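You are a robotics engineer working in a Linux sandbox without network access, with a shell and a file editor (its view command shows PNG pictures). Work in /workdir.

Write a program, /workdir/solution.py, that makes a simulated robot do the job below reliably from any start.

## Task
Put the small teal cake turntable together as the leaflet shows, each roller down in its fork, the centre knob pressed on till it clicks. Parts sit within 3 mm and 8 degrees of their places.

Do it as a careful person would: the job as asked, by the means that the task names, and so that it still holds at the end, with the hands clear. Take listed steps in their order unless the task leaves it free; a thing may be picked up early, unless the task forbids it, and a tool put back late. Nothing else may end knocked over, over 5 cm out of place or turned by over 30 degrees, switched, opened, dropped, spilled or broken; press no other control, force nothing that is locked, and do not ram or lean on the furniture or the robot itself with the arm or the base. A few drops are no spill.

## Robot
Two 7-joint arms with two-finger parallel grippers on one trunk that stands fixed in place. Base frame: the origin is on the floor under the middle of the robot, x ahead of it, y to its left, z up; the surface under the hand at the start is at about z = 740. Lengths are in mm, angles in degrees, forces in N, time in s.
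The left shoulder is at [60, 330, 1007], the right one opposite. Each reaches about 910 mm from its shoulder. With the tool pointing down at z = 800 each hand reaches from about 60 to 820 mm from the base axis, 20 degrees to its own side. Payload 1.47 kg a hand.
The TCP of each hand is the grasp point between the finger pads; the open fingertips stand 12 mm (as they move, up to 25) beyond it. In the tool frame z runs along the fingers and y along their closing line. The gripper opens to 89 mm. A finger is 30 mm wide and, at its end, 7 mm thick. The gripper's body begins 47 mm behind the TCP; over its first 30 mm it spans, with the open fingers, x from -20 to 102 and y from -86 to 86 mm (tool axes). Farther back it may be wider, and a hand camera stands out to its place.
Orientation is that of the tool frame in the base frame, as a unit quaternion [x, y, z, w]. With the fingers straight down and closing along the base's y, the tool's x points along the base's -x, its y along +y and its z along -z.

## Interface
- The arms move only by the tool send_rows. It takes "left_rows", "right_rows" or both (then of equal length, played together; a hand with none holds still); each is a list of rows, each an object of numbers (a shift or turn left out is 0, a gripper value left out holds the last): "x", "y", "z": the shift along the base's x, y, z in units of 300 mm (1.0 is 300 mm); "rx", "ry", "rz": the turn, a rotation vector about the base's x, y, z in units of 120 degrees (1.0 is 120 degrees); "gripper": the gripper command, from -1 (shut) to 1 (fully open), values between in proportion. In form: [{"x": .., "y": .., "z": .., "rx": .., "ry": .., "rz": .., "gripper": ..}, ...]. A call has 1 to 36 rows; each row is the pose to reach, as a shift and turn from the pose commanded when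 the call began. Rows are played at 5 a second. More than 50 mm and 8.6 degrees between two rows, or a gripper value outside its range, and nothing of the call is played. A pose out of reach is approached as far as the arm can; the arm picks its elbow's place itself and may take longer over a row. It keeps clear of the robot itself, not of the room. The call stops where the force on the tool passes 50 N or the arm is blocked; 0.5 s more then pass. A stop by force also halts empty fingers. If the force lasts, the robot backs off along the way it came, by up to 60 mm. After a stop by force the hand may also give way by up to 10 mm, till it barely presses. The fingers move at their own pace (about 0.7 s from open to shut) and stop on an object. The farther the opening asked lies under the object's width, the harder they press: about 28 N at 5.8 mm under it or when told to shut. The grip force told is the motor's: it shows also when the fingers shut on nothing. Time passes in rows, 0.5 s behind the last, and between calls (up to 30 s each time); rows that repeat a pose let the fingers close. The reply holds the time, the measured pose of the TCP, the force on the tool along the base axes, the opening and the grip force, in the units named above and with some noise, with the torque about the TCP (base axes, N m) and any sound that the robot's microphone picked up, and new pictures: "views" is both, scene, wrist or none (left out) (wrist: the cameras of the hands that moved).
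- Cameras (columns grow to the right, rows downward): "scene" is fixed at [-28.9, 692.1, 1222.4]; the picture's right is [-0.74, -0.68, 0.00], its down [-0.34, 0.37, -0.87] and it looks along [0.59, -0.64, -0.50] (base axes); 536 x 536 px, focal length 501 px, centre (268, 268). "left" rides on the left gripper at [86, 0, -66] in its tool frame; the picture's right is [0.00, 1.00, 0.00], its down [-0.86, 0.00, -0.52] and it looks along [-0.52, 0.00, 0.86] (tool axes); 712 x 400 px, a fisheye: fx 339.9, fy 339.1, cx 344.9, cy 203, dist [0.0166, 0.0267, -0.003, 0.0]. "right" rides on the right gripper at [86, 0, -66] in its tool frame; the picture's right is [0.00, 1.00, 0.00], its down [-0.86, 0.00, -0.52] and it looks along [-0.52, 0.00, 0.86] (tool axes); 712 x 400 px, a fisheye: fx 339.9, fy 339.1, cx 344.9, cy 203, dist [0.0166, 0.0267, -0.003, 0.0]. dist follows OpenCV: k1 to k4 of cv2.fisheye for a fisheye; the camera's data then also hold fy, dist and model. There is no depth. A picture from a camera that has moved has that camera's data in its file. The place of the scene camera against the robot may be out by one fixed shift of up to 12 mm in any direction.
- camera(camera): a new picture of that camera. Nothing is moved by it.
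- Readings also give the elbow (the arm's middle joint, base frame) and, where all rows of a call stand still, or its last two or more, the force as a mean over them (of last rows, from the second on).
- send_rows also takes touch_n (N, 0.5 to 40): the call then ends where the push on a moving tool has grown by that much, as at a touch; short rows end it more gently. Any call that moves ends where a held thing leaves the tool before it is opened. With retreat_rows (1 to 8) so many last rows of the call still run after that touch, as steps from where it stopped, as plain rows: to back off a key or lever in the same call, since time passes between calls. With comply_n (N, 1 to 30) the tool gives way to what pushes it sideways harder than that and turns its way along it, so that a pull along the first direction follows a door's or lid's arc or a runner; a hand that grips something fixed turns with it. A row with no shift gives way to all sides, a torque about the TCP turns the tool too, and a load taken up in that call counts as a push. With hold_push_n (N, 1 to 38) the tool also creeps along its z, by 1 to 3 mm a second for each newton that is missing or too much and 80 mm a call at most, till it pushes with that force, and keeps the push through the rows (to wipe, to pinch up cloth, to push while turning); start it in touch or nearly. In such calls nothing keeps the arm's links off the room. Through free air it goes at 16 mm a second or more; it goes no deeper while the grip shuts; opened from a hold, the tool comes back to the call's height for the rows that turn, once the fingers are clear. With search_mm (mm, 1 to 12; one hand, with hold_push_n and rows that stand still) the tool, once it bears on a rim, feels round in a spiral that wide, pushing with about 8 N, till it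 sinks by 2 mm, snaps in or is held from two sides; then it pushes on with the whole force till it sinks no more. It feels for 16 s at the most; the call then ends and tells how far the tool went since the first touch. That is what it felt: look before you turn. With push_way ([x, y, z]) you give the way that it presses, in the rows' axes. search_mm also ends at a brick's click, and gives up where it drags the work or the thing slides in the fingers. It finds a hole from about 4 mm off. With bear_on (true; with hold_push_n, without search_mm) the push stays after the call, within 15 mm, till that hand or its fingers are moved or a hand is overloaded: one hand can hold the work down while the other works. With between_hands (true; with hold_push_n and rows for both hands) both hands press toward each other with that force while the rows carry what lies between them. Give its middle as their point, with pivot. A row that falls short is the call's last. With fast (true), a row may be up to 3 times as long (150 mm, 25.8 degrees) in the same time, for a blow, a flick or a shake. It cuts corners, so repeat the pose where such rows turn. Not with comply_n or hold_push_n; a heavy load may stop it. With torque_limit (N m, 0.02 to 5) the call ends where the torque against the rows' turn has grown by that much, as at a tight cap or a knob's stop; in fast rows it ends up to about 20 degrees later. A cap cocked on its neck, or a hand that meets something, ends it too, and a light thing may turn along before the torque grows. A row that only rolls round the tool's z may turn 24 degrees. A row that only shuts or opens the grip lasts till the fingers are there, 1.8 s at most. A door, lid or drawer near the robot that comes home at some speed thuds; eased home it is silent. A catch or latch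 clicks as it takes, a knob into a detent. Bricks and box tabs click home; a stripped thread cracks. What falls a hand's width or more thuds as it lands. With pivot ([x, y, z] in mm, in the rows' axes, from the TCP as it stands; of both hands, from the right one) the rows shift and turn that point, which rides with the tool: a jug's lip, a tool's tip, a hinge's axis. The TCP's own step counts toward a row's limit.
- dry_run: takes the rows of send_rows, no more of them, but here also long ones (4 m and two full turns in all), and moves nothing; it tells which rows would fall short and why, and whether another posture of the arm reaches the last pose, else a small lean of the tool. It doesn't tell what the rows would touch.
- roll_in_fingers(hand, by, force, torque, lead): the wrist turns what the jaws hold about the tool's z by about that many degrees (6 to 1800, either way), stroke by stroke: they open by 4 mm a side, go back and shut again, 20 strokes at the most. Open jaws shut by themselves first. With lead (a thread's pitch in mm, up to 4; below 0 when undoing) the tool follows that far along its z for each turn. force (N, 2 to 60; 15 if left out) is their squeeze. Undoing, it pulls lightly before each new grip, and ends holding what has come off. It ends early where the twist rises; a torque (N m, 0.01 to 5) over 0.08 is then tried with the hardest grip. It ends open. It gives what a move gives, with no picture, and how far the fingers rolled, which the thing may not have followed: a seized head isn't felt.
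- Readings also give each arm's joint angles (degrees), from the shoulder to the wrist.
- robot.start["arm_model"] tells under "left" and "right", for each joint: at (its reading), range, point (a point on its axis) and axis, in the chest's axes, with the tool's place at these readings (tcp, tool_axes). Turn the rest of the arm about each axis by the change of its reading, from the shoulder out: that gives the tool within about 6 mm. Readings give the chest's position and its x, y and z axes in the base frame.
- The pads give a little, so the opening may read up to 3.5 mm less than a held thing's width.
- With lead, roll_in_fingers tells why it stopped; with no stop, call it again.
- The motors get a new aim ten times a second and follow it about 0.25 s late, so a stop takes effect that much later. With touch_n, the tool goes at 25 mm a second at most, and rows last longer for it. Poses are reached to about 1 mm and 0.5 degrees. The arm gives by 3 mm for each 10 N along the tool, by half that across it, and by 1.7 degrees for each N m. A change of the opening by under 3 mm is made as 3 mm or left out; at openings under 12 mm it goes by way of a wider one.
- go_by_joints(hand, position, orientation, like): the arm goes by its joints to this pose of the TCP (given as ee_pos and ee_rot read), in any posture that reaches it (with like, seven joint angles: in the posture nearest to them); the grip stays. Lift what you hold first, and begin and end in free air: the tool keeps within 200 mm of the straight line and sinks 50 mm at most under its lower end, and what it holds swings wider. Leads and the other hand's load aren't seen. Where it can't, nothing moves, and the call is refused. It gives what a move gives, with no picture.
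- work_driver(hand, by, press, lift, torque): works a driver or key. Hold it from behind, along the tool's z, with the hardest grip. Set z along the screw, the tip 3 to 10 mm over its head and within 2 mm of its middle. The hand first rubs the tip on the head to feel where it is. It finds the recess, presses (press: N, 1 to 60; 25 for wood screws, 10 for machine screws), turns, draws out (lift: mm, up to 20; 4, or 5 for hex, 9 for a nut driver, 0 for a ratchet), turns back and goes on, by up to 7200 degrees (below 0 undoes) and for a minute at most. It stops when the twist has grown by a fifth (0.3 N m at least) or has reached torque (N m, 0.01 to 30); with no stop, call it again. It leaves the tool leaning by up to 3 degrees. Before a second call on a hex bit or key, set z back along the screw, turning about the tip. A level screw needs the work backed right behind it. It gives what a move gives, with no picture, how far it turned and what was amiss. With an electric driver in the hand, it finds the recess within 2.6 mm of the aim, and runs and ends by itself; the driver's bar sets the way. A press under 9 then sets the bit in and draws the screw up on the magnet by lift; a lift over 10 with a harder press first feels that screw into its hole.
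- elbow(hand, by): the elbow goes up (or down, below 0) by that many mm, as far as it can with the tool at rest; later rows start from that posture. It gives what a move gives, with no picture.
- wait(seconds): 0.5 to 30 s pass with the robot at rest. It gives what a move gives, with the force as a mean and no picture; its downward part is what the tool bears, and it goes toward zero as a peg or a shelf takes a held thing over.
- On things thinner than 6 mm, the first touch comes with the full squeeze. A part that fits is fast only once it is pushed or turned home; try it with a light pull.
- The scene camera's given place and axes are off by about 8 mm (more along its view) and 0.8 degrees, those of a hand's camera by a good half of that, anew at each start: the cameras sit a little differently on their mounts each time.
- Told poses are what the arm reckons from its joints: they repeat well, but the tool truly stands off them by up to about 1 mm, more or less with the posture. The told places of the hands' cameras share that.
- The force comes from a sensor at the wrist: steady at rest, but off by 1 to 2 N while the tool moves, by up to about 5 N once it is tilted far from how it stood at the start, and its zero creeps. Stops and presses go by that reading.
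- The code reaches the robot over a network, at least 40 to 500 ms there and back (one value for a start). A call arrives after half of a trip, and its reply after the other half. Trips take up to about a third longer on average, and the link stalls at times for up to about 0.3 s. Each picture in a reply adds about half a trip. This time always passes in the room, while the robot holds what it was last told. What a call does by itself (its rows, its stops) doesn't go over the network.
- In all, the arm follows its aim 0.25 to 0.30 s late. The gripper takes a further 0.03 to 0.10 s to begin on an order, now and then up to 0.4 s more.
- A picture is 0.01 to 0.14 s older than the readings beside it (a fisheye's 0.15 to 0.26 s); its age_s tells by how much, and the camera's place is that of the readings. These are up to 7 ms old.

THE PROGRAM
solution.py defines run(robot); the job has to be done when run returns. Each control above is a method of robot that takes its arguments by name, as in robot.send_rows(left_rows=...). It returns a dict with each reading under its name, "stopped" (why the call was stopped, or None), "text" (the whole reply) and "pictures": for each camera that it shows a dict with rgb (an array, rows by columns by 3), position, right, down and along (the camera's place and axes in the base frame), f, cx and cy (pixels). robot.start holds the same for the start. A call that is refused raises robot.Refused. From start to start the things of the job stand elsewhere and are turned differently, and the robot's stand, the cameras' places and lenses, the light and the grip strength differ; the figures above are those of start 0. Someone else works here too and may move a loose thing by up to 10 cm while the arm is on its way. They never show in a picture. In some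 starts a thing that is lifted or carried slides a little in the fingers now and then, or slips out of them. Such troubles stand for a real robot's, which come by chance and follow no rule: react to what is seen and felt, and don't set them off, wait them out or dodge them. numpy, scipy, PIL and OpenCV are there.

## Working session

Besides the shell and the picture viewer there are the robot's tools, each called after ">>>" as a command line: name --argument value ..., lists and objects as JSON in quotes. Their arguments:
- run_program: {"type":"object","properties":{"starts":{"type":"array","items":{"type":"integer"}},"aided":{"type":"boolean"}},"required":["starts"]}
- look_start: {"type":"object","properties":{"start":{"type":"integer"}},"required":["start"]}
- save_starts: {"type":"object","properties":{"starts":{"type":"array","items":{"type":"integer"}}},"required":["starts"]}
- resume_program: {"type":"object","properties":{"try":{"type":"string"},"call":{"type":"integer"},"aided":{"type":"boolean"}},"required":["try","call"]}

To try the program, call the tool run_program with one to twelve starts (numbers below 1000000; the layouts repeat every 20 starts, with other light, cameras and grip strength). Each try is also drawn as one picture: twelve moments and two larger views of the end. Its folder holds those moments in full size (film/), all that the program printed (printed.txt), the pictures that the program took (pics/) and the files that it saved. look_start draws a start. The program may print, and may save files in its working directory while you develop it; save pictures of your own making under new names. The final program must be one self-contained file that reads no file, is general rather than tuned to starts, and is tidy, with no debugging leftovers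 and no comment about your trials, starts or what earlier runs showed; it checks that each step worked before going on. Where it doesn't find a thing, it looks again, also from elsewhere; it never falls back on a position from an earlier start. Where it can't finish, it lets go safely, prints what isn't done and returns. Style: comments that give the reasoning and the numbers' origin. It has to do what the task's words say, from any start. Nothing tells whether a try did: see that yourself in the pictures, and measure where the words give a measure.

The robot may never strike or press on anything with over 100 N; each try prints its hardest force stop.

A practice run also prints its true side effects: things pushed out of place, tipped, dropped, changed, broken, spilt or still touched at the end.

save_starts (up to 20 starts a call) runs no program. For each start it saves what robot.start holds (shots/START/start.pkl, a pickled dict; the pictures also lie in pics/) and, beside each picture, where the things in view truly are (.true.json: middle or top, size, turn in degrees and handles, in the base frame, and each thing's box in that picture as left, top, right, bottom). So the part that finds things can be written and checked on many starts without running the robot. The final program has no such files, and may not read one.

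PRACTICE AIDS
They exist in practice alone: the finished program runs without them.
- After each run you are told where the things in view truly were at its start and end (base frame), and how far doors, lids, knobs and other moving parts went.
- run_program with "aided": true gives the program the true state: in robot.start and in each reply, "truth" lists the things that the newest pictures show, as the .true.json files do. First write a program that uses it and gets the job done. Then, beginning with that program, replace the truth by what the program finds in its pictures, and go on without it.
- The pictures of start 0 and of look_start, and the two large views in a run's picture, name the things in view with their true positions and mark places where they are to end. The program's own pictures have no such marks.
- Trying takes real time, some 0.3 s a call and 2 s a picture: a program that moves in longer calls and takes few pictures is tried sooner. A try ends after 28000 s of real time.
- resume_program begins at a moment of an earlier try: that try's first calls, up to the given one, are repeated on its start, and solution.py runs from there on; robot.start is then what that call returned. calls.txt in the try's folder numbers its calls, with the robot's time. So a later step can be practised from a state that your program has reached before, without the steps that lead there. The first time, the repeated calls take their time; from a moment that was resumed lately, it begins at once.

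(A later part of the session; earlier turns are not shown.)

```bash
cd /workdir; sed -n 1,300p dev/p4_job.py
```

```text
# -------------------------------------------------------------------------------------- bench

FOREARM_END = np.array([0.0, 0.0, -247.0])      # the wrist's centre, in the tool frame
# The work's area, from the left end of the leaflet's lower edge: the table's front edge, the back
# wall, and to either side the line beyond which other things stand, with their height.
FRONT, WALL = -270.0, 121.0
BEHIND_ROLLERS = 45.0   # the holder's rim and the gap behind the table: the wall is no nearer
LEFT, LEFT_H, RIGHT, RIGHT_H = 295.0, 130.0, -475.0, 65.0


class Bench:
    """What is known to stand on the table, and how much room that leaves the hand."""

    def __init__(self, foot, leaflet):
        self.table = foot.place[2] - TRACK_H
        self.leaflet = leaflet.at_height(self.table)
        self.poses = {THE_FOOT: [foot], **{part: [] for part in STEPS}}     # as last seen
        self.wall = WALL

    @property
    def foot(self):
        return self.poses[THE_FOOT][0]

    def seat(self, part):
        return Pose(self.foot.place + part.seat * Z)

    def note(self, part, pose):
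        others = [known for known in self.poses[part] if apart(known.place, pose.place) > 18]
        self.poses[part] = [pose] + (others if part is A_ROLLER else [])
        if part is A_ROLLER and math.isclose(pose.place[2], self.table + POCKET_H + part.radius):
            self.wall = max(self.wall, self.leaflet.inverse()(pose.place)[0] + BEHIND_ROLLERS)

    def forget(self, part, place):
        self.poses[part] = [known for known in self.poses[part] if apart(known.place, place) > 18]

    def posts(self, but=None):
        """The things as cylinders, without the one whose centre is at the place but."""
        return [post for part, poses in self.poses.items() for pose in poses
                if but is None or np.linalg.norm(pose.place - but) > 6
                for post in part.posts(pose) if but is None or apart(post[0], but) > 6]

    def possible(self, part, place):
        """Whether a part can be there: not in the leaflet's drawings, nor inside foot or platter."""
        x, y, z = self.leaflet.inverse()(place)
        inside = part.radius < 50 and any(apart(place, pose.place) < large.radius and place[2] < pose.place[2]
                                          for large in (THE_FOOT, THE_PLATTER) for pose in self.poses[large])
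        return (0 < z < 85 and FRONT - 50 < x < (WALL if y > 0 else 0)
                and RIGHT - 70 < y < LEFT + 70 and not inside)

    def room(self, points):
        """The least gap between the points and the tall things: leaflet, wall and the neighbours'."""
        x, y, z = self.leaflet.inverse()(points).T
        return min(np.maximum(0.9 * (LEAFLET_SLOPE * z - x), y).min(), self.wall - x.max(),
                   np.maximum(LEFT - y, z - LEFT_H).min(), np.maximum(y - RIGHT, z - RIGHT_H).min())

    def clearance(self, points, posts):
        """The same for all things. Heights are surer than places, so a gap above counts fourfold."""
        gaps = [np.maximum(np.hypot(*(points - place).T[:2]) - radius, 4 * (points[:, 2] - top)).min()
                for place, radius, top in posts]
        return min(self.room(points), 4 * (points[:, 2].min() - self.table), *gaps)

    def lift_over(self, points, floor):
        """How much higher the points have to be, to pass floor above the table and 10 above things."""
        lifts = [top + 10 - points[np.hypot(*(points - place).T[:2]) < radius + 20, 2].min(initial=np.inf)
                 for place, radius, top in self.posts()]
        return max(0.0, self.table + floor - points[:, 2].min(), *lifts)

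    def rested(self, part, pose):
        """The pose made exact where the part stands level on the table or in the holder."""
        tilt = 90 * round(pose.tilt / 90)
        swing = np.cross(Z, pose.axis)
        swing *= (tilt - pose.tilt) / max(np.linalg.norm(swing), 1e-9)
        level = Pose(pose.place, Rotation.from_rotvec(swing, degrees=True).as_matrix() @ pose.axes)
        z = self.table + part.depth(level)
        if part is A_ROLLER and pose.place[2] > z + POCKET_H / 2:
            z += POCKET_H
        # Two views tell a small part's height to about 4 mm only; a large one may lean by a little.
        slack = 10 if part.radius < 50 else 2.5
        return level.at_height(z) if abs(pose.tilt - tilt) < slack and abs(pose.place[2] - z) < 4.5 else pose

    def free_spot(self, part, near):
        """The place on the open table, close to near, with most room for a part and the hand."""
        margin = max(part.radius, 50)
        spots = self.leaflet(box(np.arange(FRONT + margin + 10, -50 - margin, 15),
                                 np.arange(RIGHT + margin + 50, LEFT - margin - 10, 15), (0,)))
        gaps = np.min([np.hypot(*(spots - place).T[:2]) - radius for place, radius, _ in self.posts()], axis=0)
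        far = np.hypot(*(spots - near).T[:2])
        return spots[np.argmax(np.minimum(gaps - part.radius, 70) - far / 15)]


# ---------------------------------------------------------------------------------------- job

STEPS = (THE_BUSH, THE_CAGE, A_ROLLER, THE_PLATTER, THE_KNOB)
PARKED = Pose((330, -430, 1060), tool_axes(-30))        # the right hand, clear of the left arm
HOME = Pose((420, 400, 970), tool_axes(15, -10))        # the left hand, high above the table
HOME_JOINTS = [43, -18, -50, 126, -13, 76, -165]        # elbow out and up, the last joint unwound
LEANS = (-55, 25)       # beyond these the gripper's back or its camera comes down to the table
EMPTY_H = 80.0          # empty fingers travel this high, above the finished turntable's 68 mm
CARRY_H = 24.0          # a part is carried just above the loose ones, so it can't fall far
SEATED = 2.2            # a part this near to its seat is in place; the task allows 3
FIRM = (37.0, 45.0)     # push fits take up to about 35 N; the arm stops itself at 50
ROUNDS = 34             # ten do the job where nothing goes wrong


def aimed(place, distance, yaw, lean):
    """The tool's pose that has a place in the middle of the camera's picture."""
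    axes = tool_axes(yaw, lean)
    return Pose(place - axes @ (CAMERA_AT + distance * CAMERA_LOOKS), axes)


def upright_lean(part, held):
    """The tool's lean at which a held part stands as it has to."""
    lean = 180 + math.degrees(math.atan2(held.axis[0], held.axis[2])) - part.tilt
    return wrap(lean, 180 if part.either_way else 360)


def in_fork(roller, fork):
    """A roller has 1 mm of play in its fork; one that rests on the posts stands at least 8 higher."""
    return np.linalg.norm(roller.place - fork.place) < 4.5 and abs(roller.axis @ fork.axis) > 0.98


class Job:
    def __init__(self, robot):
        self.robot = robot
        self.hand = Hand(robot, 'left')
        self.bench = None
        self.part = self.held = None    # the part in the fingers, and its pose in the tool frame
        self.due = THE_BUSH             # the first step not yet seen done
        self.felt_home = None           # the part that the fingers last felt to be home
        self.mishaps = 0                # since the last progress

    # ---- moving

    def strain(self, tool, outline, posts, margin=12):
        """How awkward a pose of the tool is. Up to 10 is easy, about 100 is out of the question."""
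        wrist = tool(FOREARM_END) - SHOULDER
        # The last joint has its stop near swing 0, and the elbow has to make up for less. After
        # a mishap another side is favoured, so that the same thing isn't tried again.
        swing = wrist_yaw(tool) - bearing(wrist)
        favoured = (60, 120, 20)[self.mishaps % 3]
        return (abs(swing - favoured) / 25 + max(0, 15 - swing, swing - 225) ** 2 / 40
                + max(0, np.linalg.norm(wrist) - 665, 270 - np.hypot(*wrist[:2])) ** 2 / 15
                + max(0, -75 - wrist_yaw(tool), wrist_yaw(tool) - 250) * 10
                + max(0, margin - self.bench.clearance(tool(outline), posts)) ** 2 / 2)

    def easiest(self, tools, opening, but):
        """The least strain among poses of the tool, and that pose. It is to touch the thing at but."""
        outline, posts = hand_outline(opening), self.bench.posts(but)
        return min(((self.strain(tool, outline, posts), tool) for tool in tools), key=lambda pair: pair[0])

    def outline(self):
        """Points on the hand and on what it holds."""
        points = hand_outline(self.hand.opening)
        return np.vstack([points, self.held(self.part.outline())]) if self.part else points

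    def rise(self):
        tool = self.hand.aim
        lift = self.bench.lift_over(tool(self.outline()), CARRY_H if self.part else EMPTY_H)
        if lift > 1:
            self.hand.move(tool + min(lift, 16) * Z, tool + lift * Z, step=16)

    def travel(self, goal, opening=None):
        """Go to a pose: up, across above the things, round the leaflet's edge if need be, and down."""
        bench, hand = self.bench, self.hand
        # The knuckles spread with the fingers, so these close before the way and open after it.
        if opening is not None and opening < hand.opening - 3:
            hand.grip(opening)
        start, outline = hand.aim, self.outline()

        def drawn_back(tool):
            return tool + bench.leaflet.axes[:, 0] * min(0, -110 - bench.leaflet.inverse()(tool.place)[0])

        def way_by(*corners):
            way = [start]
            for corner in (*corners, goal):
                way += between(way[-1], corner, 25)
            lifts = [bench.lift_over(tool(outline), CARRY_H if self.part else EMPTY_H) for tool in way]
            # The arm cuts corners, so each height holds from a row before to a row after.
            return [tool + lift * Z for tool, lift in zip(way, ndimage.maximum_filter1d(lifts, 3))]

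        def cost(way):
            """The rows, and each 4 mm on which less than 15 mm are left, as the leaflet is thin."""
            fine = [tool for pair in zip([start, *way], [*way, goal]) for tool in between(*pair, 4)]
            return len(way) + sum(max(0, 15 - bench.room(tool(outline))) ** 2 for tool in fine) / 10

        way = min((way_by(*map(drawn_back, ends)) for ends in ((), (start,), (goal,), (start, goal))), key=cost)
        hand.move(*way, way[-1], goal, step=30)
        if opening is not None and opening > hand.opening + 3:
            hand.grip(opening)

    def unwind(self):
        """Work near the last joint's stop makes the elbow swing in; bring it back to its place."""
        if not -85 < self.hand.joints[2] < 20:
            self.travel(Pose((370, 300, HOME.place[2]), self.hand.pose.axes))
            self.hand.unwind(HOME, HOME_JOINTS)

    # ---- looking

    def survey(self):
        """Find the foot, calibrate the camera on it, then find the leaflet and the loose parts."""
        hand = self.hand
        Hand(self.robot, 'right').move(PARKED)
        hand.unwind(HOME, HOME_JOINTS)
        hand.grip(OPEN)
        for x in (420, 360, 480):
            views = []
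            for y in (420, 300, 170, 40, -90):
                hand.move(Pose((x, y, HOME.place[2]), HOME.axes))
                views.append(hand.look())
            feet = THE_FOOT.sight(views, TABLE_Z, lambda place: abs(place[2] - TABLE_Z - TRACK_H) < 25)
            if not feet:
                continue
            foot, close = feet[0].at_height(TABLE_Z + TRACK_H), []
            # Only views from several sides and slants tell the mount's shift from its turn.
            for side in ((190, 0, -5), (190, 70, -28), (190, 140, -25), (210, 140, 0), (190, 70, 12)):
                hand.move(aimed(foot.place, *side))
                close.append(hand.look())
            foot, share = fit(views + close, FOOT, foot, 10, 0.3, windows=(16, 10, 5, 3), calibrate=True)
            leaflet = find_leaflet(views + close, foot)
            print('calibrated', hand.mount.round(2), show(foot), round(share, 2))
            if leaflet and all(THE_FOOT.fit([view], foot, 0.1, 0.1)[1] > SEEN for view in close):
                self.bench = Bench(foot, leaflet)
                self.notice(views)
                return
            hand.mount = np.zeros(6)
            hand.move(hand.aim.at_height(HOME.place[2]))
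        raise Unfinished('the foot and the leaflet were not found')

    def look_at(self, place, distance):
        """Pictures of a place from the two easiest sides that are far enough apart to tell heights."""
        outline, posts = hand_outline(OPEN), self.bench.posts()
        # Beside the leaflet, the hand has to stand to the left and see the place off its middle.
        sides = box(range(-45, 225, 10), (0, 12, 24), (0, 50))
        tools = [aimed(place + left * Y, distance, yaw, lean) for yaw, lean, left in sides]
        strains = [self.strain(tool, outline, posts, 22) for tool in tools] + sides @ (0, 0.15, 0.1)
        looks = np.array([place - tool(CAMERA_AT) for tool in tools])
        looks /= np.linalg.norm(looks, axis=1)[:, None]
        yaws = np.array([wrist_yaw(tool) for tool in tools])
        costs = strains + strains[:, None] + abs(yaws - yaws[:, None]) / 25
        costs[looks @ looks.T > math.cos(math.radians(23))] = np.inf
        views, pair = [], np.unravel_index(costs.argmin(), costs.shape)
        for index in sorted(pair, key=lambda index: abs(yaws[index] - wrist_yaw(self.hand.aim))):
            self.travel(tools[index], OPEN)
            views.append(self.hand.look())
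        return views

    def notice(self, views, wanted=None):
        """Note where the parts still to be fitted are. Gives the poses of the wanted one."""
        bench, found = self.bench, []
        for part in sorted({*STEPS[STEPS.index(self.due):], wanted} - {None}, key=lambda part: -part.radius):
            poses = part.sight(views, bench.table, lambda place: bench.possible(part, place))
            if part is not A_ROLLER:
                poses = poses[:1]
            elif self.due is A_ROLLER:
                poses = [pose for pose in poses if not any(in_fork(pose, fork) for fork in self.forks())]
            for pose in poses:
                bench.note(part, bench.rested(part, pose))
                if part is wanted:
                    found.append(bench.poses[part][0])
        return found

    def guesses(self, part):
        """Where a part may be: where it was last seen, then wherever a search of the table shows it."""
        bench = self.bench
        known = sorted((pose.place for pose in bench.poses[part]), key=lambda p: apart(p, bench.foot.place))
        yield from known
        spots = bench.leaflet(np.vstack([box((-220, -80), (-440, -270, -100, 70, 230), (0,)), (40, 130, 0)]))
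        for spot in sorted(spots, key=lambda spot: apart(spot, known[0] if known else bench.foot.place)):
            for pose in self.notice(self.look_at(spot, 270), part):
                yield pose.place

    def find(self, part):
        """The pose of a part, from two close views."""
        for place in self.guesses(part):
            for _ in range(3):
                poses = self.notice(self.look_at(place, 175 + 0.6 * part.radius), part)
                if not poses:
                    break
                pose = min(poses, key=lambda pose: apart(pose.place, place))
                if apart(pose.place, place) < 25:
                    pose = self.which_end(pose) if part is THE_KNOB else pose
                    print('  found', part.name, show(pose))
                    return pose
                if part is A_ROLLER:
                    self.bench.forget(part, place)
                place = pose.place
            if part is not THE_FOOT:
                self.bench.forget(part, place)
        raise Mishap(f'the {part.name} is nowhere to be seen')

    def which_end(self, pose):
        """Look at one end of the knob, as it may have fallen on its side or its head."""
        tools = [aimed(pose.place, 180, bearing(pose.axis) + yaw, 12) for yaw in (-30, 0, 30, 150, 180, 210)]
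        self.travel(self.easiest(tools, OPEN, None)[1], OPEN)
        return THE_KNOB.with_bore_below(self.hand.look(), pose)

    def forks(self):
        return THE_CAGE.forks(self.bench.poses[THE_CAGE][0].at_height(self.bench.seat(THE_CAGE).place[2]))
```

```bash
cd /workdir; sed -n 300,570p dev/p4_job.py; cat dev/footer.py dev/tv.py dev/ex22.py
```

```text
        return THE_CAGE.forks(self.bench.poses[THE_CAGE][0].at_height(self.bench.seat(THE_CAGE).place[2]))

    def on_spindle(self, part, views):
        """The pose of a part that is on its seat or has stuck on the way down to it; else None."""
        seat = self.bench.seat(part)
        starts = [seat + lift * Z for lift in np.arange(0, part.rim + 1, 4)]
        if part is THE_CAGE:
            starts = [start.turned('z', yaw) for start in starts for yaw in range(0, 72, 12)]
        if part is THE_PLATTER:
            starts = [part.starts(views, start)[0][0] for start in starts]
        start, _ = best_of(part.fit(views[:1], start, 0.3, 3, windows=(5,)) for start in starts)
        pose, share = part.fit(views, start, 0.5, 3, 0.3)
        print('  on spindle?', part.name, (pose.place - seat.place).round(1), round(pose.yaw), round(share, 2))
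        if share < 0.4 or apart(pose.place, seat.place) > 3 or pose.place[2] < seat.place[2] - 3:
            return None
        self.bench.note(part, pose)
        return pose

    def is_high(self, part, pose):
        """A knob that has not snapped stands only 2 mm high, too little to be sure of by sight."""
        if part is THE_KNOB:
            return not (self.hand.heard_snap or part is self.felt_home)
        return part is not self.felt_home and pose.place[2] > self.bench.seat(part).place[2] + SEATED

    def empty_forks(self, views):
        empty = []
        for fork in self.forks():
            roller, share = A_ROLLER.fit(views, fork, 1, 3, 3)
            print('  in fork?', (roller.place - fork.place).round(1), round(angle_between(roller.axis, fork.axis)), round(share, 2))
            if share > 0.35 and in_fork(roller, fork):
                self.bench.forget(A_ROLLER, fork.place)
            else:
                empty.append(fork)
        return empty

    def follow(self, views):
        """Follow the turntable by the foot's track, or the platter that hides it. False if it is gone."""
        bench = self.bench
        part = THE_PLATTER if self.due is THE_KNOB else THE_FOOT
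        before = bench.poses[part][0]
        pose, share = part.fit(views, before, 4, 0.1)
        print('  follow', part.name, (pose.place - before.place).round(1), round(share, 2))
        if share < 0.3:     # cage, rollers and fingers may hide more than half of the track
            return False
        bench.note(part, pose)
        bench.note(THE_FOOT, Pose(pose.place).at_height(bench.table + TRACK_H))
        return True

    def next_step(self):
        """Look at the turntable. Gives the first part that is not in place, its seat, and its pose
        if it has stuck on its way down there; None when all is done."""
        bench = self.bench
        views = self.look_at(bench.foot.place + 15 * Z, 220)
        if self.due is THE_PLATTER:
            pose = self.on_spindle(THE_PLATTER, views)
            if pose and self.is_high(THE_PLATTER, pose):
                return THE_PLATTER, None, pose
            if not pose:
                self.notice(views)
                if all(apart(p.place, bench.foot.place) < 170 for p in bench.poses[THE_PLATTER]):
                    return THE_PLATTER, None, None      # it has fallen on the turntable and has to go aside
            self.due = THE_KNOB if pose else A_ROLLER
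        if not self.follow(views):
            top = self.find(THE_PLATTER if self.due is THE_KNOB else THE_FOOT)
            bench.note(THE_FOOT, Pose(top.place).at_height(bench.table + TRACK_H))
            raise Mishap('the turntable has been moved')
        # Cage and rollers are checked anew for as long as they can be seen.
        for part in STEPS[STEPS.index(THE_CAGE if self.due is A_ROLLER else self.due):]:
            self.due = part
            if part is A_ROLLER:
                for fork in self.empty_forks(views):
                    return part, fork, None
            else:
                pose = None if part is THE_PLATTER else self.on_spindle(part, views)
                if not pose or self.is_high(part, pose):
                    return part, None if pose else bench.seat(part), pose
        return None

    # ---- handling

    def placing(self, part, held, seat):
        """The strain and the tool's pose for putting a held part on a seat."""
        lean = np.clip(upright_lean(part, held), *LEANS)
        yaws = bearing(seat.axis) + np.array([0, 180]) if seat.tilt > 45 else range(-70, 250, 10)
        tools = [Pose(seat.place - axes @ held.place, axes) for axes in (tool_axes(yaw, lean) for yaw in yaws)]
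        return self.easiest(tools, part.width + 10, seat.place)

    def choose_grip(self, part, pose, seat):
        """The part's pose in the tool frame for the grip that is easiest here and at its seat."""
        options = []
        for tools in part.grips(pose):
            for group in [tools] if len(tools) > 2 else [[tool] for tool in tools]:
                strain, tool = self.easiest(group, part.width + 10, pose.place)
                held = tool.inverse() @ pose
                lean = upright_lean(part, held)
                if part.askew(pose) or seat is None:
                    # Let go within 20 degrees of upright, a part settles on its end.
                    strain += max(0, abs(lean - np.clip(lean, *LEANS)) - 20)
                else:
                    strain += self.placing(part, held, seat)[0] + abs(lean) / 8 + abs(held.place[0]) / 2
                    strain += 3 * held.place[2]     # the nearer to the fingertips, the less it is held
                options.append((strain, held))
        strain, held = min(options, key=lambda option: option[0])
        print('  grip', round(strain - 3 * held.place[2]), 'room', round(self.bench.room((pose @ held.inverse())(hand_outline(part.width + 10)))), 'yaw', round(wrist_yaw(pose @ held.inverse())), 'lean', round(upright_lean(part, held)), held.place.round(1))
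        return held

    def pick(self, part, pose, seat):
        hand = self.hand
        held = self.choose_grip(part, pose, seat)
        self.travel(pose @ held.inverse() + 28 * Z, part.width + 10)
        # A last look from the hand's own place cancels the arm's errors, and shows a late move.
        seen, share = part.fit([hand.look()], pose, 2, 0.1)
        print('  last look', (seen.place - pose.place).round(1), round(share, 2))
        if share < part.sure or apart(seen.place, pose.place) > 5:
            raise Mishap(f'the {part.name} is no longer there')
        tool = seen @ held.inverse()
        hand.move(tool + 22 * Z)
        if hand.go(tool, step=4, touch_n=6) and hand.pose.place[2] > tool.place[2] + 2:
            raise Mishap(f'the fingers met something beside the {part.name}')
        hand.grip(part.width - 7)       # the full squeeze begins 5.8 mm under the width
        print('  gripped', hand.opening, (hand.pose.place - tool.place).round(1))
        if not part.width - 4 < hand.opening < part.width + 2:
            raise Mishap(f'the fingers closed to {hand.opening} mm, not on the {part.name}')
        # Closing has drawn the part to the fingers' middle.
        self.part, self.held = part, Pose((hand.pose.inverse()(seen.place)) * (1, 0, 1), held.axes)
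        self.bench.forget(part, pose.place)
        self.felt_home, hand.heard_snap = None, False
        self.rise()

    def holds(self):
        """Fingers that have lost a part go on closing."""
        return self.hand.opening > self.part.width - 4.5

    def check_grip(self):
        if not self.holds():
            raise Mishap(f'the {self.part.name} has slipped out')

    def release(self):
        """Open the fingers, note where that leaves the part, and rise."""
        part, pose = self.part, self.hand.pose @ self.held
        self.hand.grip(part.width + (8 if part is A_ROLLER else 10))
        self.part = self.held = None
        self.bench.note(part, pose)
        self.rise()

    def set_aside(self):
        """Put the held part down on the open table, as upright as the wrist can turn it."""
        part, hand = self.part, self.hand
        self.rise()
        spot = self.bench.free_spot(part, hand.pose.place)
        _, tool = self.placing(part, self.held, Pose(spot + 20 * Z))
        tool += (self.bench.table - tool(self.outline())[:, 2].min()) * Z
        self.travel(tool + 12 * Z)
        hand.go(tool + -2 * Z, step=3, touch_n=4)
        self.check_grip()
        self.release()

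    def has_slid(self, view):
        """Whether the held part clearly shows elsewhere in the fingers than where it was gripped."""
        gripped = self.hand.pose @ self.held
        _, share = self.part.fit([view], gripped, 0.5, 0.5, 1, windows=(3, 3))
        pose, better = self.part.fit([view], gripped, 2, 2, 8, windows=(14, 8, 4, 3))
        print('  hold', (self.hand.pose.inverse()(pose.place) - self.held.place).round(1), round(angle_between(pose.axis, gripped.axis), 1), round(share, 2), round(better, 2))
        return better > share + 0.3 and (np.linalg.norm(pose.place - gripped.place) > 1.5
                                         or angle_between(pose.axis, gripped.axis) > 4)

    def insert(self, seat):
        """Bring the held part above its seat, look, feel the way down and push it home."""
        part, hand, bench = self.part, self.hand, self.bench
        _, tool = self.placing(part, self.held, seat)
        hover = (SPINDLE_H + 10 + part.below - part.seat) * Z
        for _ in range(2):
            self.travel(tool + hover)
            view, before = hand.look(), bench.foot.place
            # Too little shows of a roller between the fingers; one that has slid is felt to stop early.
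            if part is not A_ROLLER and self.has_slid(view):
                raise Mishap(f'the {part.name} has slid in the fingers')
            if part is not THE_PLATTER and not self.follow([view]):     # the platter hides the foot
                raise Mishap('the turntable is no longer there')
            tool += bench.foot.place - before
            # A roller is let go 3 mm early, where the fingertips still clear the fork's cheeks.
            hand.go(tool + hover, tool + (3 if part is A_ROLLER else -1.5) * Z, step=2.5, touch_n=6)
            self.check_grip()
            lift = hand.pose.place[2] - tool.place[2]
            print('  lowered', (hand.pose.place - tool.place).round(1), hand.force)
            if lift < part.rim:
                break
        else:
            raise Mishap(f'the {part.name} does not go in')
        if part.push and lift > 1:
            hand.press(part.push)
            print('  pressed', (hand.pose.place - tool.place).round(1), hand.heard_snap)
        if part is THE_PLATTER and hand.pose.place[2] > tool.place[2] + 6:
            raise Mishap('the platter does not go down')        # let go there, it might slide off
        self.release()

    def press_home(self, part, pose):
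        """Press with the fingertips on a part that has stuck on its way down, and feel if it is home."""
        hand, reach = self.hand, part.above + tip_reach(part.thumb)
        tools = [Pose(pose.place + reach * Z, tool_axes(yaw)) for yaw in range(-70, 250, 10)]
        _, tool = self.easiest(tools, part.thumb, pose.place)
        self.travel(tool + 25 * Z, part.thumb)
        hand.go(tool + -4 * Z, step=2, touch_n=4)
        hand.press(FIRM[self.mishaps > 0])
        lift = hand.pose.place[2] - reach - self.bench.seat(part).place[2]
        print('  thumb', round(lift, 1), hand.heard_snap)
        self.rise()
        if lift > 1.5 or (part is THE_KNOB and not hand.heard_snap and (lift > 0.8 or not self.mishaps)):
            raise Mishap(f'the {part.name} stays {lift:.0f} mm high')
        self.felt_home = part

    def free_hand(self):
        """After whatever happened, have the fingers empty, clear of the things and well turned."""
        if self.part and self.holds():
            self.set_aside()
        elif self.part:
            self.hand.wait(2)       # what has slipped out comes to rest
            pose = self.hand.pose @ self.held
            self.bench.note(self.part, pose.at_height(self.bench.table + self.part.below))
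            self.part = self.held = None
        self.rise()
        self.unwind()

    def assemble(self):
        for _ in range(ROUNDS):
            try:
                self.free_hand()
                step = self.next_step()
                if step is None:
                    return
                part, seat, stuck = step
                print(part.name, 'stuck' if stuck else '', round(self.hand.reply['time']))
                if stuck and self.mishaps < 2:      # else it is taken off again
                    self.press_home(part, stuck)
                    continue
                pose = self.find(part)
                self.pick(part, pose, seat)
                if seat and not part.askew(pose):
                    self.insert(seat)
                    self.mishaps = 0
            except Mishap as mishap:
                print(f'Trying again, as {mishap}.')
                self.mishaps += 1
        raise Unfinished('it has been tried often enough')

    def withdraw(self):
        """Leave the hand empty and high above the table."""
        for _ in range(3):
            try:
                self.free_hand()
                return self.travel(HOME, OPEN)
            except Mishap as mishap:
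                print(f'Withdrawing again, as {mishap}.')


def run(robot):
    job = Job(robot)
    try:
        job.survey()
        job.assemble()
        print('The turntable is together.')
    except (Unfinished, Mishap) as reason:
        print('Not fitted:', ', '.join(part.name for part in STEPS[STEPS.index(job.due):]) + f' ({reason}).')
    if job.bench:
        job.withdraw()


# ---- development hooks
import pickle as _pickle, time as _time
np.set_printoptions(precision=2, suppress=True, linewidth=200)
def show(p): return f'[{p.place[0]:.1f} {p.place[1]:.1f} {p.place[2]:.1f} tilt {p.tilt:.0f} to {bearing(p.axis):.0f} yaw {p.yaw:.0f}]'
_run, _look, _call = run, Hand.look, Hand.call
_views, _log = [], []
def _look2(self):
    v = _look(self)
    _views.append(dict(rgb=v.rgb.astype(np.uint8), position=v.place, right=v.axes[:, 0], down=v.axes[:, 1], along=v.axes[:, 2], f=v.focal[0], fy=v.focal[1],
                       cx=v.centre[0], cy=v.centre[1], dist=v.dist, tcp=self.pose.place, quat=Rotation.from_matrix(self.pose.axes).as_quat(), w=self.opening, mount=self.mount.copy(), time=self.reply['time']))
    _log.append(f'    view {len(_views) - 1}')
    return v
def _call2(self, control, **o):
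    try: return _call(self, control, **o)
    finally:
        r = self.reply; rows = o.pop(self.side + '_rows', [])
        if o != {'seconds': 0.5}:
            extra = [l for l in r['text'].split('\n') if not l.startswith(('time', 'left_', 'right_', 'chest', 'left joints', 'right joints', 'stops so'))]
            lean = math.degrees(math.asin(-self.pose.axes[2, 0]))
            _log.append(f"{r['time']:.1f} {self.side[0]} n{len(rows)} {o or ''} at {self.pose.place} yaw {wrist_yaw(self.pose):.0f} lean {lean:.0f} f {self.force} w {self.opening} j {np.round(self.joints).astype(int).tolist()} {' | '.join(extra)}")
_print = print
def print(*a):
    t = ' '.join(map(str, a))
    if not t.startswith(('  ', 'calibrated', 'bush', 'cage', 'roller', 'platter', 'knob')) or 'stuck' in t: _print(t[:170])
    _log.append('## ' + t)
Hand.look, Hand.call = _look2, _call2
def run(robot):
    t0 = _time.process_time()
    try: _run(robot)
    finally:
        _log.append(f'## cpu {_time.process_time() - t0:.0f}')
        _pickle.dump(_views, open('views.pkl', 'wb')); open('log.txt', 'w').write('\n'.join(_log) + '\n')
import pickle, types, time, json, glob
exec(open('/workdir/dev/p1_head.py').read()+open('/workdir/dev/p2_vision.py').read())
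np.set_printoptions(precision=2,suppress=True,linewidth=170)
class H:
    def __init__(s,mount=None): s.mount=np.zeros(6) if mount is None else np.array(mount,float)
    def view(s,p):
        s.pose=Pose(p['tcp'],Rotation.from_quat(p['quat']).as_matrix()); s.opening=p['w']; return View(p,s)
def load(run, idx=None):
    V=pickle.load(open(f'/workdir/runs/{run}/views.pkl','rb')); h=H(V[-1]['mount'])
    return [h.view(V[i]) for i in (range(len(V)) if idx is None else idx)]
def show(p): return f'[{p.place[0]:.1f} {p.place[1]:.1f} {p.place[2]:.1f} tilt {p.tilt:.0f} to {bearing(p.axis):.0f} yaw {p.yaw:.0f}]'
def truth(s):
    T={}
    for c in ['scene','left','right']:
        for t in json.load(open(f'/workdir/shots/{s}/pics/000_{c}.true.json'))['things']: T[(t['name'],tuple(t['centre']))]=t
    return list(T.values())
def overlay(v,shape,pose,k=3,pad=15,size=None,window=3,marks=True):
    im=cv2.resize(255*(v.rgb/255)**0.7,None,fx=k,fy=k,interpolation=cv2.INTER_CUBIC); im=np.clip(im,0,255).astype(np.uint8)
    fr=cv2.resize(v.free,None,fx=k,fy=k)<.5; im[fr]=im[fr]*0.7+np.array([0,0,60])
    allp=[]
    for pts,n,c in shape.outline(v,pose):
        uv=v.project(pose(pts)); allp.append(uv)
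        if marks:
            for u in uv: cv2.circle(im,tuple(((u+.5)*k-.5).round().astype(int)),1,(255,0,0),-1)
    pts,n,px,_=find_edges(v,shape,pose,window)
    if marks:
        for u in px: cv2.circle(im,tuple(((u+.5)*k-.5).round().astype(int)),1,(0,255,0),-1)
    allp=np.vstack(allp); c=(allp.min(0)+allp.max(0))/2*k
    if size is None: size=((allp.max(0)-allp.min(0)+2*pad)*k).astype(int)
    return cv2.getRectSubPix(im,(int(size[0]),int(size[1])),tuple(float(round(x)) for x in c))
def tile(ims,n):
    h=max(i.shape[0] for i in ims); w=max(i.shape[1] for i in ims)
    ims=[np.pad(i,((0,h-i.shape[0]),(0,w-i.shape[1]),(0,0))) for i in ims]; ims+=[ims[0]*0]*(-len(ims)%n)
    return np.vstack([np.hstack(ims[i:i+n]) for i in range(0,len(ims),n)])
def save(name, im): cv2.imwrite(name, np.clip(im, 0, 255).astype(np.uint8)[:, :, ::-1])

# ---- experiment: forced drops in mid-carry
_insert, _send, _armed, _rng = Job.insert, Hand.send, [], []
DROPS = {THE_BUSH: [(15, 80), (0, 50)], THE_CAGE: [(60, 120), (15, 70)], A_ROLLER: [(0, 50), (-25, 25)], THE_PLATTER: [(90, 150), (10, 80)], THE_KNOB: [(20, 100)]}
def insert(job, seat):
    if not _rng: _rng.append(np.random.default_rng(int(abs(job.bench.foot.place[0]) * 1000)))
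    if DROPS[job.part]:
        _armed[:] = [job, seat.place, _rng[0].uniform(*DROPS[job.part].pop(0))]
    try: return _insert(job, seat)
    finally: _armed.clear()
def send(hand, rows, **o):
    if _armed and 'x' in rows[0] and not o:
        job, place, dist = _armed
        at = [hand.aim.place + 300 * np.array([r['x'], r['y'], r['z']]) for r in rows]
        ks = [k for k, p in enumerate(at) if apart(p, place) < max(dist, 0) + 12]
        if ks:
            _armed.clear(); k = ks[0]
            rows = [dict(r) for r in (rows + rows[-1:] * 3)[:k + 3]]
            for r in rows[max(0, k - 1):]: r['gripper'] = (job.part.width + 12) / 44.5 - 1
            _send(hand, rows); _send(hand, [{'gripper': (job.part.width - 7) / 44.5 - 1}])
            return f'FORCED DROP of {job.part.name} at {dist:.0f}'
    return _send(hand, rows, **o)
Job.insert, Hand.send = insert, send
```

```bash
cd /workdir; ls runs/024_start5 runs/024_start5/film; grep -n '##' runs/024_start5/log.txt | grep -v -e 'in fork' -e 'follow' -e 'on spindle' | cut -c1-170
```

```text
runs/024_start5:
calls.txt
film
film.png
log.txt
pics
printed.txt
solution.py
views.pkl

runs/024_start5/film:
00_0s.png
01_52s.png
02_85s.png
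03_136s.png
04_217s.png
05_303s.png
06_464s.png
07_605s.png
08_754s.png
09_932s.png
10_1091s.png
11_1299s.png
24:## calibrated [ 2.79  0.01  1.32 -0.27  0.14  0.49] [443.6 152.9 760.8 tilt 0 to 0 yaw 0] 0.91
31:## bush  57
52:##   found bush [293.1 -43.8 750.0 tilt 0 to 110 yaw -0]
53:##   grip 0 room 80 yaw 0 lean 0 [ 0.   0.  18.5]
57:##   last look [ 0.  -0.1 -0. ] 0.87
61:##   gripped 21.2 [ 0.2 -0.2  0.7]
65:## Trying again, as FORCED DROP of bush at 71.
75:## bush  133
84:##   found bush [376.6 62.0 751.5 tilt 90 to 69 yaw 69]
85:##   grip -65 room 112 yaw 69 lean -70 [-1.  -0.  21.7]
89:##   last look [0.2 0.2 0. ] 0.67
93:##   gripped 22.0 [ 0.   0.6 -0. ]
106:## bush  181
111:##   found bush [339.2 37.2 750.0 tilt 0 to 123 yaw -0]
112:##   grip 0 room 120 yaw 70 lean 0 [ 0.   0.  18.5]
116:##   last look [ 0.2  0.2 -0. ] 1.0
120:##   gripped 21.6 [ 0.1  0.3 -0.4]
124:## Trying again, as FORCED DROP of bush at 5.
134:## bush  219
143:##   found bush [408.7 110.6 771.2 tilt 90 to 59 yaw 59]
144:##   grip -57 room 116 yaw 59 lean -70 [-1.   0.  21.7]
148:##   last look [-0.4  0.6 -0. ] 0.84
152:##   gripped 21.2 [-0.1  0.5 -0.2]
167:## bush  273
172:##   found bush [342.1 30.3 750.0 tilt 0 to -164 yaw 0]
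173:##   grip 0 room 159 yaw -30 lean 0 [ 0.  -0.  18.5]
177:##   last look [ 0.3  0.2 -0. ] 0.97
181:##   gripped 22.0 [-0.1 -0.4 -0.2]
185:##   hold [-0.9  0.4  0.3] 3.9 0.95 0.95
189:##   lowered [-0.3 -0.1 -0.4] [-0.2  0.4 -0.2]
200:## cage  315
205:##   found cage [421.4 -102.5 749.5 tilt 0 to 96 yaw 56]
206:##   grip 0 room 16 yaw 6 lean 0 [ 0.  -0.  22.2]
210:##   last look [-0.3  0.2  0.1] 0.9
214:##   gripped 35.2 [-0.3  0.   0.6]
218:## Trying again, as FORCED DROP of cage at 92.
227:## cage  352
236:##   found cage [430.7 5.0 749.5 tilt 0 to -82 yaw -2]
237:##   grip 0 room 78 yaw 78 lean 0 [ 0.  -0.  22.2]
241:##   last look [ 0.1 -0.   0. ] 0.8
245:##   gripped 35.6 [-0.5 -0.2  0.9]
249:## Trying again, as FORCED DROP of cage at 36.
258:## cage  396
267:##   found cage [433.9 59.6 763.7 tilt 14 to -107 yaw 73]
268:##   grip -76 room 94 yaw -27 lean 25 [ 8.   0.  25.3]
272:##   last look [0.  0.6 0.2] 0.8
276:##   gripped 35.2 [-0.1 -0.1  0.5]
289:## cage  441
294:##   found cage [398.1 -58.4 749.5 tilt 0 to -41 yaw -2]
295:##   grip 0 room 67 yaw -32 lean 0 [-0.   0.  22.2]
299:##   last look [ 0.1 -0.1  0.2] 0.84
303:##   gripped 35.2 [ 0.2 -0.2  0.4]
307:##   hold [ 0.9  0.1 -0.3] 0.5 0.93 0.93
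311:##   lowered [ 0.4 -0.1 -0.1] [-1.2  1.1  3. ]
326:## roller  483
331:##   found roller [557.0 365.9 759.5 tilt 90 to 5 yaw 5]
332:##   grip 8 room 20 yaw 5 lean 0 [ 0.   0.  19.5]
336:##   last look [-0.1  0.2 -0. ] 0.96
340:##   gripped 22.0 [-0.5 -0.1  0.4]
344:## Trying again, as FORCED DROP of roller at 46.
361:## roller  527
370:##   found roller [519.2 228.6 751.5 tilt 90 to 10 yaw 10]
371:##   grip 23 room 8 yaw 10 lean 0 [ 7.  -0.  22.1]
375:##   last look [-0.1  0.1 -0. ] 1.0
379:##   gripped 22.0 [0.  0.3 0. ]
383:## Trying again, as FORCED DROP of roller at 8.
398:## roller  571
407:##   found roller [512.6 343.3 752.0 tilt 42 to 116 yaw -259]
408:##   grip -27 room 17 yaw 116 lean -48 [-7.  -0.  15.6]
412:##   last look [ 0.4 -0.8 -0. ] 0.92
415:## Trying again, as the fingers met something beside the roller.
429:## roller  609
434:##   found roller [513.0 342.8 751.7 tilt 42 to 118 yaw -258]
435:##   grip -35 room 13 yaw 118 lean -48 [-7.  -0.  15.6]
439:##   last look [ 0.  -0.1  0. ] 0.94
443:##   gripped 22.0 [ 0.3 -0.   2. ]
461:## roller  647
466:##   found roller [337.5 32.3 751.5 tilt 90 to 40 yaw 40]
467:##   grip 2 room 141 yaw 40 lean 0 [ 0.   0.  19.5]
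471:##   last look [-0.  0. -0.] 0.98
475:##   gripped 22.0 [ 0.4 -0.3 -0. ]
481:##   lowered [0.5 0.  3.5] [-0.5 -0.1 -0.1]
496:## roller  687
501:##   found roller [553.3 420.2 759.5 tilt 90 to 4 yaw 4]
502:##   grip 10 room 14 yaw 184 lean 0 [ 7.   0.  19.5]
506:##   last look [ 0.2 -0.2  0. ] 1.0
510:##   gripped 22.0 [-0.3 -0.  -0. ]
516:##   lowered [-0.  -0.2  3. ] [-0.3 -0.3 -0.5]
531:## roller  730
536:##   found roller [613.4 398.6 759.5 tilt 90 to 6 yaw 6]
537:##   grip 19 room 12 yaw 6 lean 10 [ 6. -0. 21.]
541:##   last look [ 0.1  0.1 -0. ] 1.0
545:##   gripped 22.0 [-0.4 -0.  -0.3]
552:##   lowered [0.  0.7 2.7] [-0.7 -0.1 -0.4]
569:## roller  784
574:##   found roller [548.4 473.9 759.5 tilt 90 to 5 yaw 5]
575:##   grip 6 room 12 yaw 185 lean 0 [ 0.   0.  19.5]
579:##   last look [ 0.4 -0.2  0. ] 1.0
583:##   gripped 22.0 [-0.6 -0.   0.4]
589:##   lowered [0.4 0.2 2.4] [-1.1 -0.3 -0.4]
604:## roller  828
609:##   found roller [608.3 451.9 759.5 tilt 90 to 3 yaw 3]
610:##   grip 26 room 12 yaw 3 lean 0 [-7.   0.  19.5]
614:##   last look [ 0.1  0.4 -0. ] 1.0
618:##   gripped 22.0 [-0.6  0.1 -0.3]
625:##   lowered [-0.5  0.2  2.8] [-0.7  0.  -0.2]
642:## platter  880
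647:##   found platter [393.1 382.6 758.5 tilt 0 to 179 yaw -82]
648:##   grip 12 room 55 yaw 98 lean -35 [-13.7   0.   19.8]
652:##   last look [-0.2 -0.3  0. ] 0.93
656:##   gripped 34.0 [0.3 0.7 0.5]
660:## Trying again, as FORCED DROP of platter at 109.
670:## platter  920
679:##   found platter [404.4 334.1 758.5 tilt 0 to -108 yaw 86]
680:##   grip -57 room 96 yaw 86 lean -35 [-13.7   0.   19.8]
684:##   last look [-0.1 -0.4  0. ] 0.93
688:##   gripped 34.0 [0.4 0.2 0.7]
707:## platter  966
712:##   found platter [383.3 391.6 758.5 tilt 0 to 106 yaw -50]
713:##   grip 12 room 55 yaw 130 lean -35 [-13.7   0.   19.8]
717:##   last look [ 0.4 -0.6  0.1] 0.93
721:##   gripped 34.0 [0.2 0.1 0.8]
725:## Trying again, as FORCED DROP of platter at 19.
733:## platter  1004
738:##   found platter [426.9 216.2 789.0 tilt 20 to 104 yaw -66]
739:##   grip -37 room 104 yaw 114 lean -35 [-13.7   0.   19.8]
743:##   last look [-0.  -0.7  0.1] 0.96
747:##   gripped 34.0 [0.5 0.6 0.8]
768:## platter  1046
773:##   found platter [383.1 391.5 758.5 tilt 0 to -140 yaw 40]
774:##   grip 11 room 64 yaw 40 lean -35 [-13.7   0.   19.8]
778:##   last look [ 0.4 -0.1  0.1] 0.94
782:##   gripped 34.0 [0.4 0.4 0.7]
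786:##   hold [ 0.3  0.5 -0.4] 0.2 0.91 0.91
788:##   lowered [ 0.2 -0.3  0.2] [-1.7  0.5  1.5]
799:## knob  1088
806:##   found knob [310.9 141.2 748.0 tilt 0 to -15 yaw -0]
807:##   grip 0 room 195 yaw 20 lean 0 [ 0.  -0.  20.5]
811:##   last look [-0.2  0.2 -0. ] 1.0
815:##   gripped 21.6 [-0.  -0.  -0.5]
819:## Trying again, as FORCED DROP of knob at 80.
829:## knob  1126
848:##   found knob [334.6 112.7 748.0 tilt 180 to -51 yaw -180]
849:##   grip 14 room 180 yaw 20 lean -160 [-1.   0.  25.5]
853:##   last look [ 0.2  0.4 -0. ] 1.0
857:##   gripped 21.6 [ 0.3 -0.1 -0.2]
870:## knob  1191
877:##   found knob [341.3 -0.3 751.5 tilt 90 to 179 yaw -181]
878:##   grip -63 room 124 yaw -1 lean -70 [-1.   0.  21.7]
882:##   last look [ 0.8  0.1 -0. ] 1.0
886:##   gripped 22.0 [-0.3 -0.5 -0.4]
899:## knob  1232
906:##   found knob [341.4 4.5 748.0 tilt 0 to 60 yaw 0]
907:##   grip 0 room 87 yaw 70 lean 0 [-0.   0.  20.5]
911:##   last look [ 0.1  0.1 -0. ] 0.97
915:##   gripped 22.0 [ 0.  -0.6  0.1]
919:##   hold [-1.3 -0.5  1.7] 1.9 1.0 1.0
922:##   lowered [ 0.2 -0.3  1.9] [-1.3  0.4 -0.4]
932:## knob stuck 1272
939:##   thumb 0.3 True
948:## The turntable is together.
950:## cpu 70
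```

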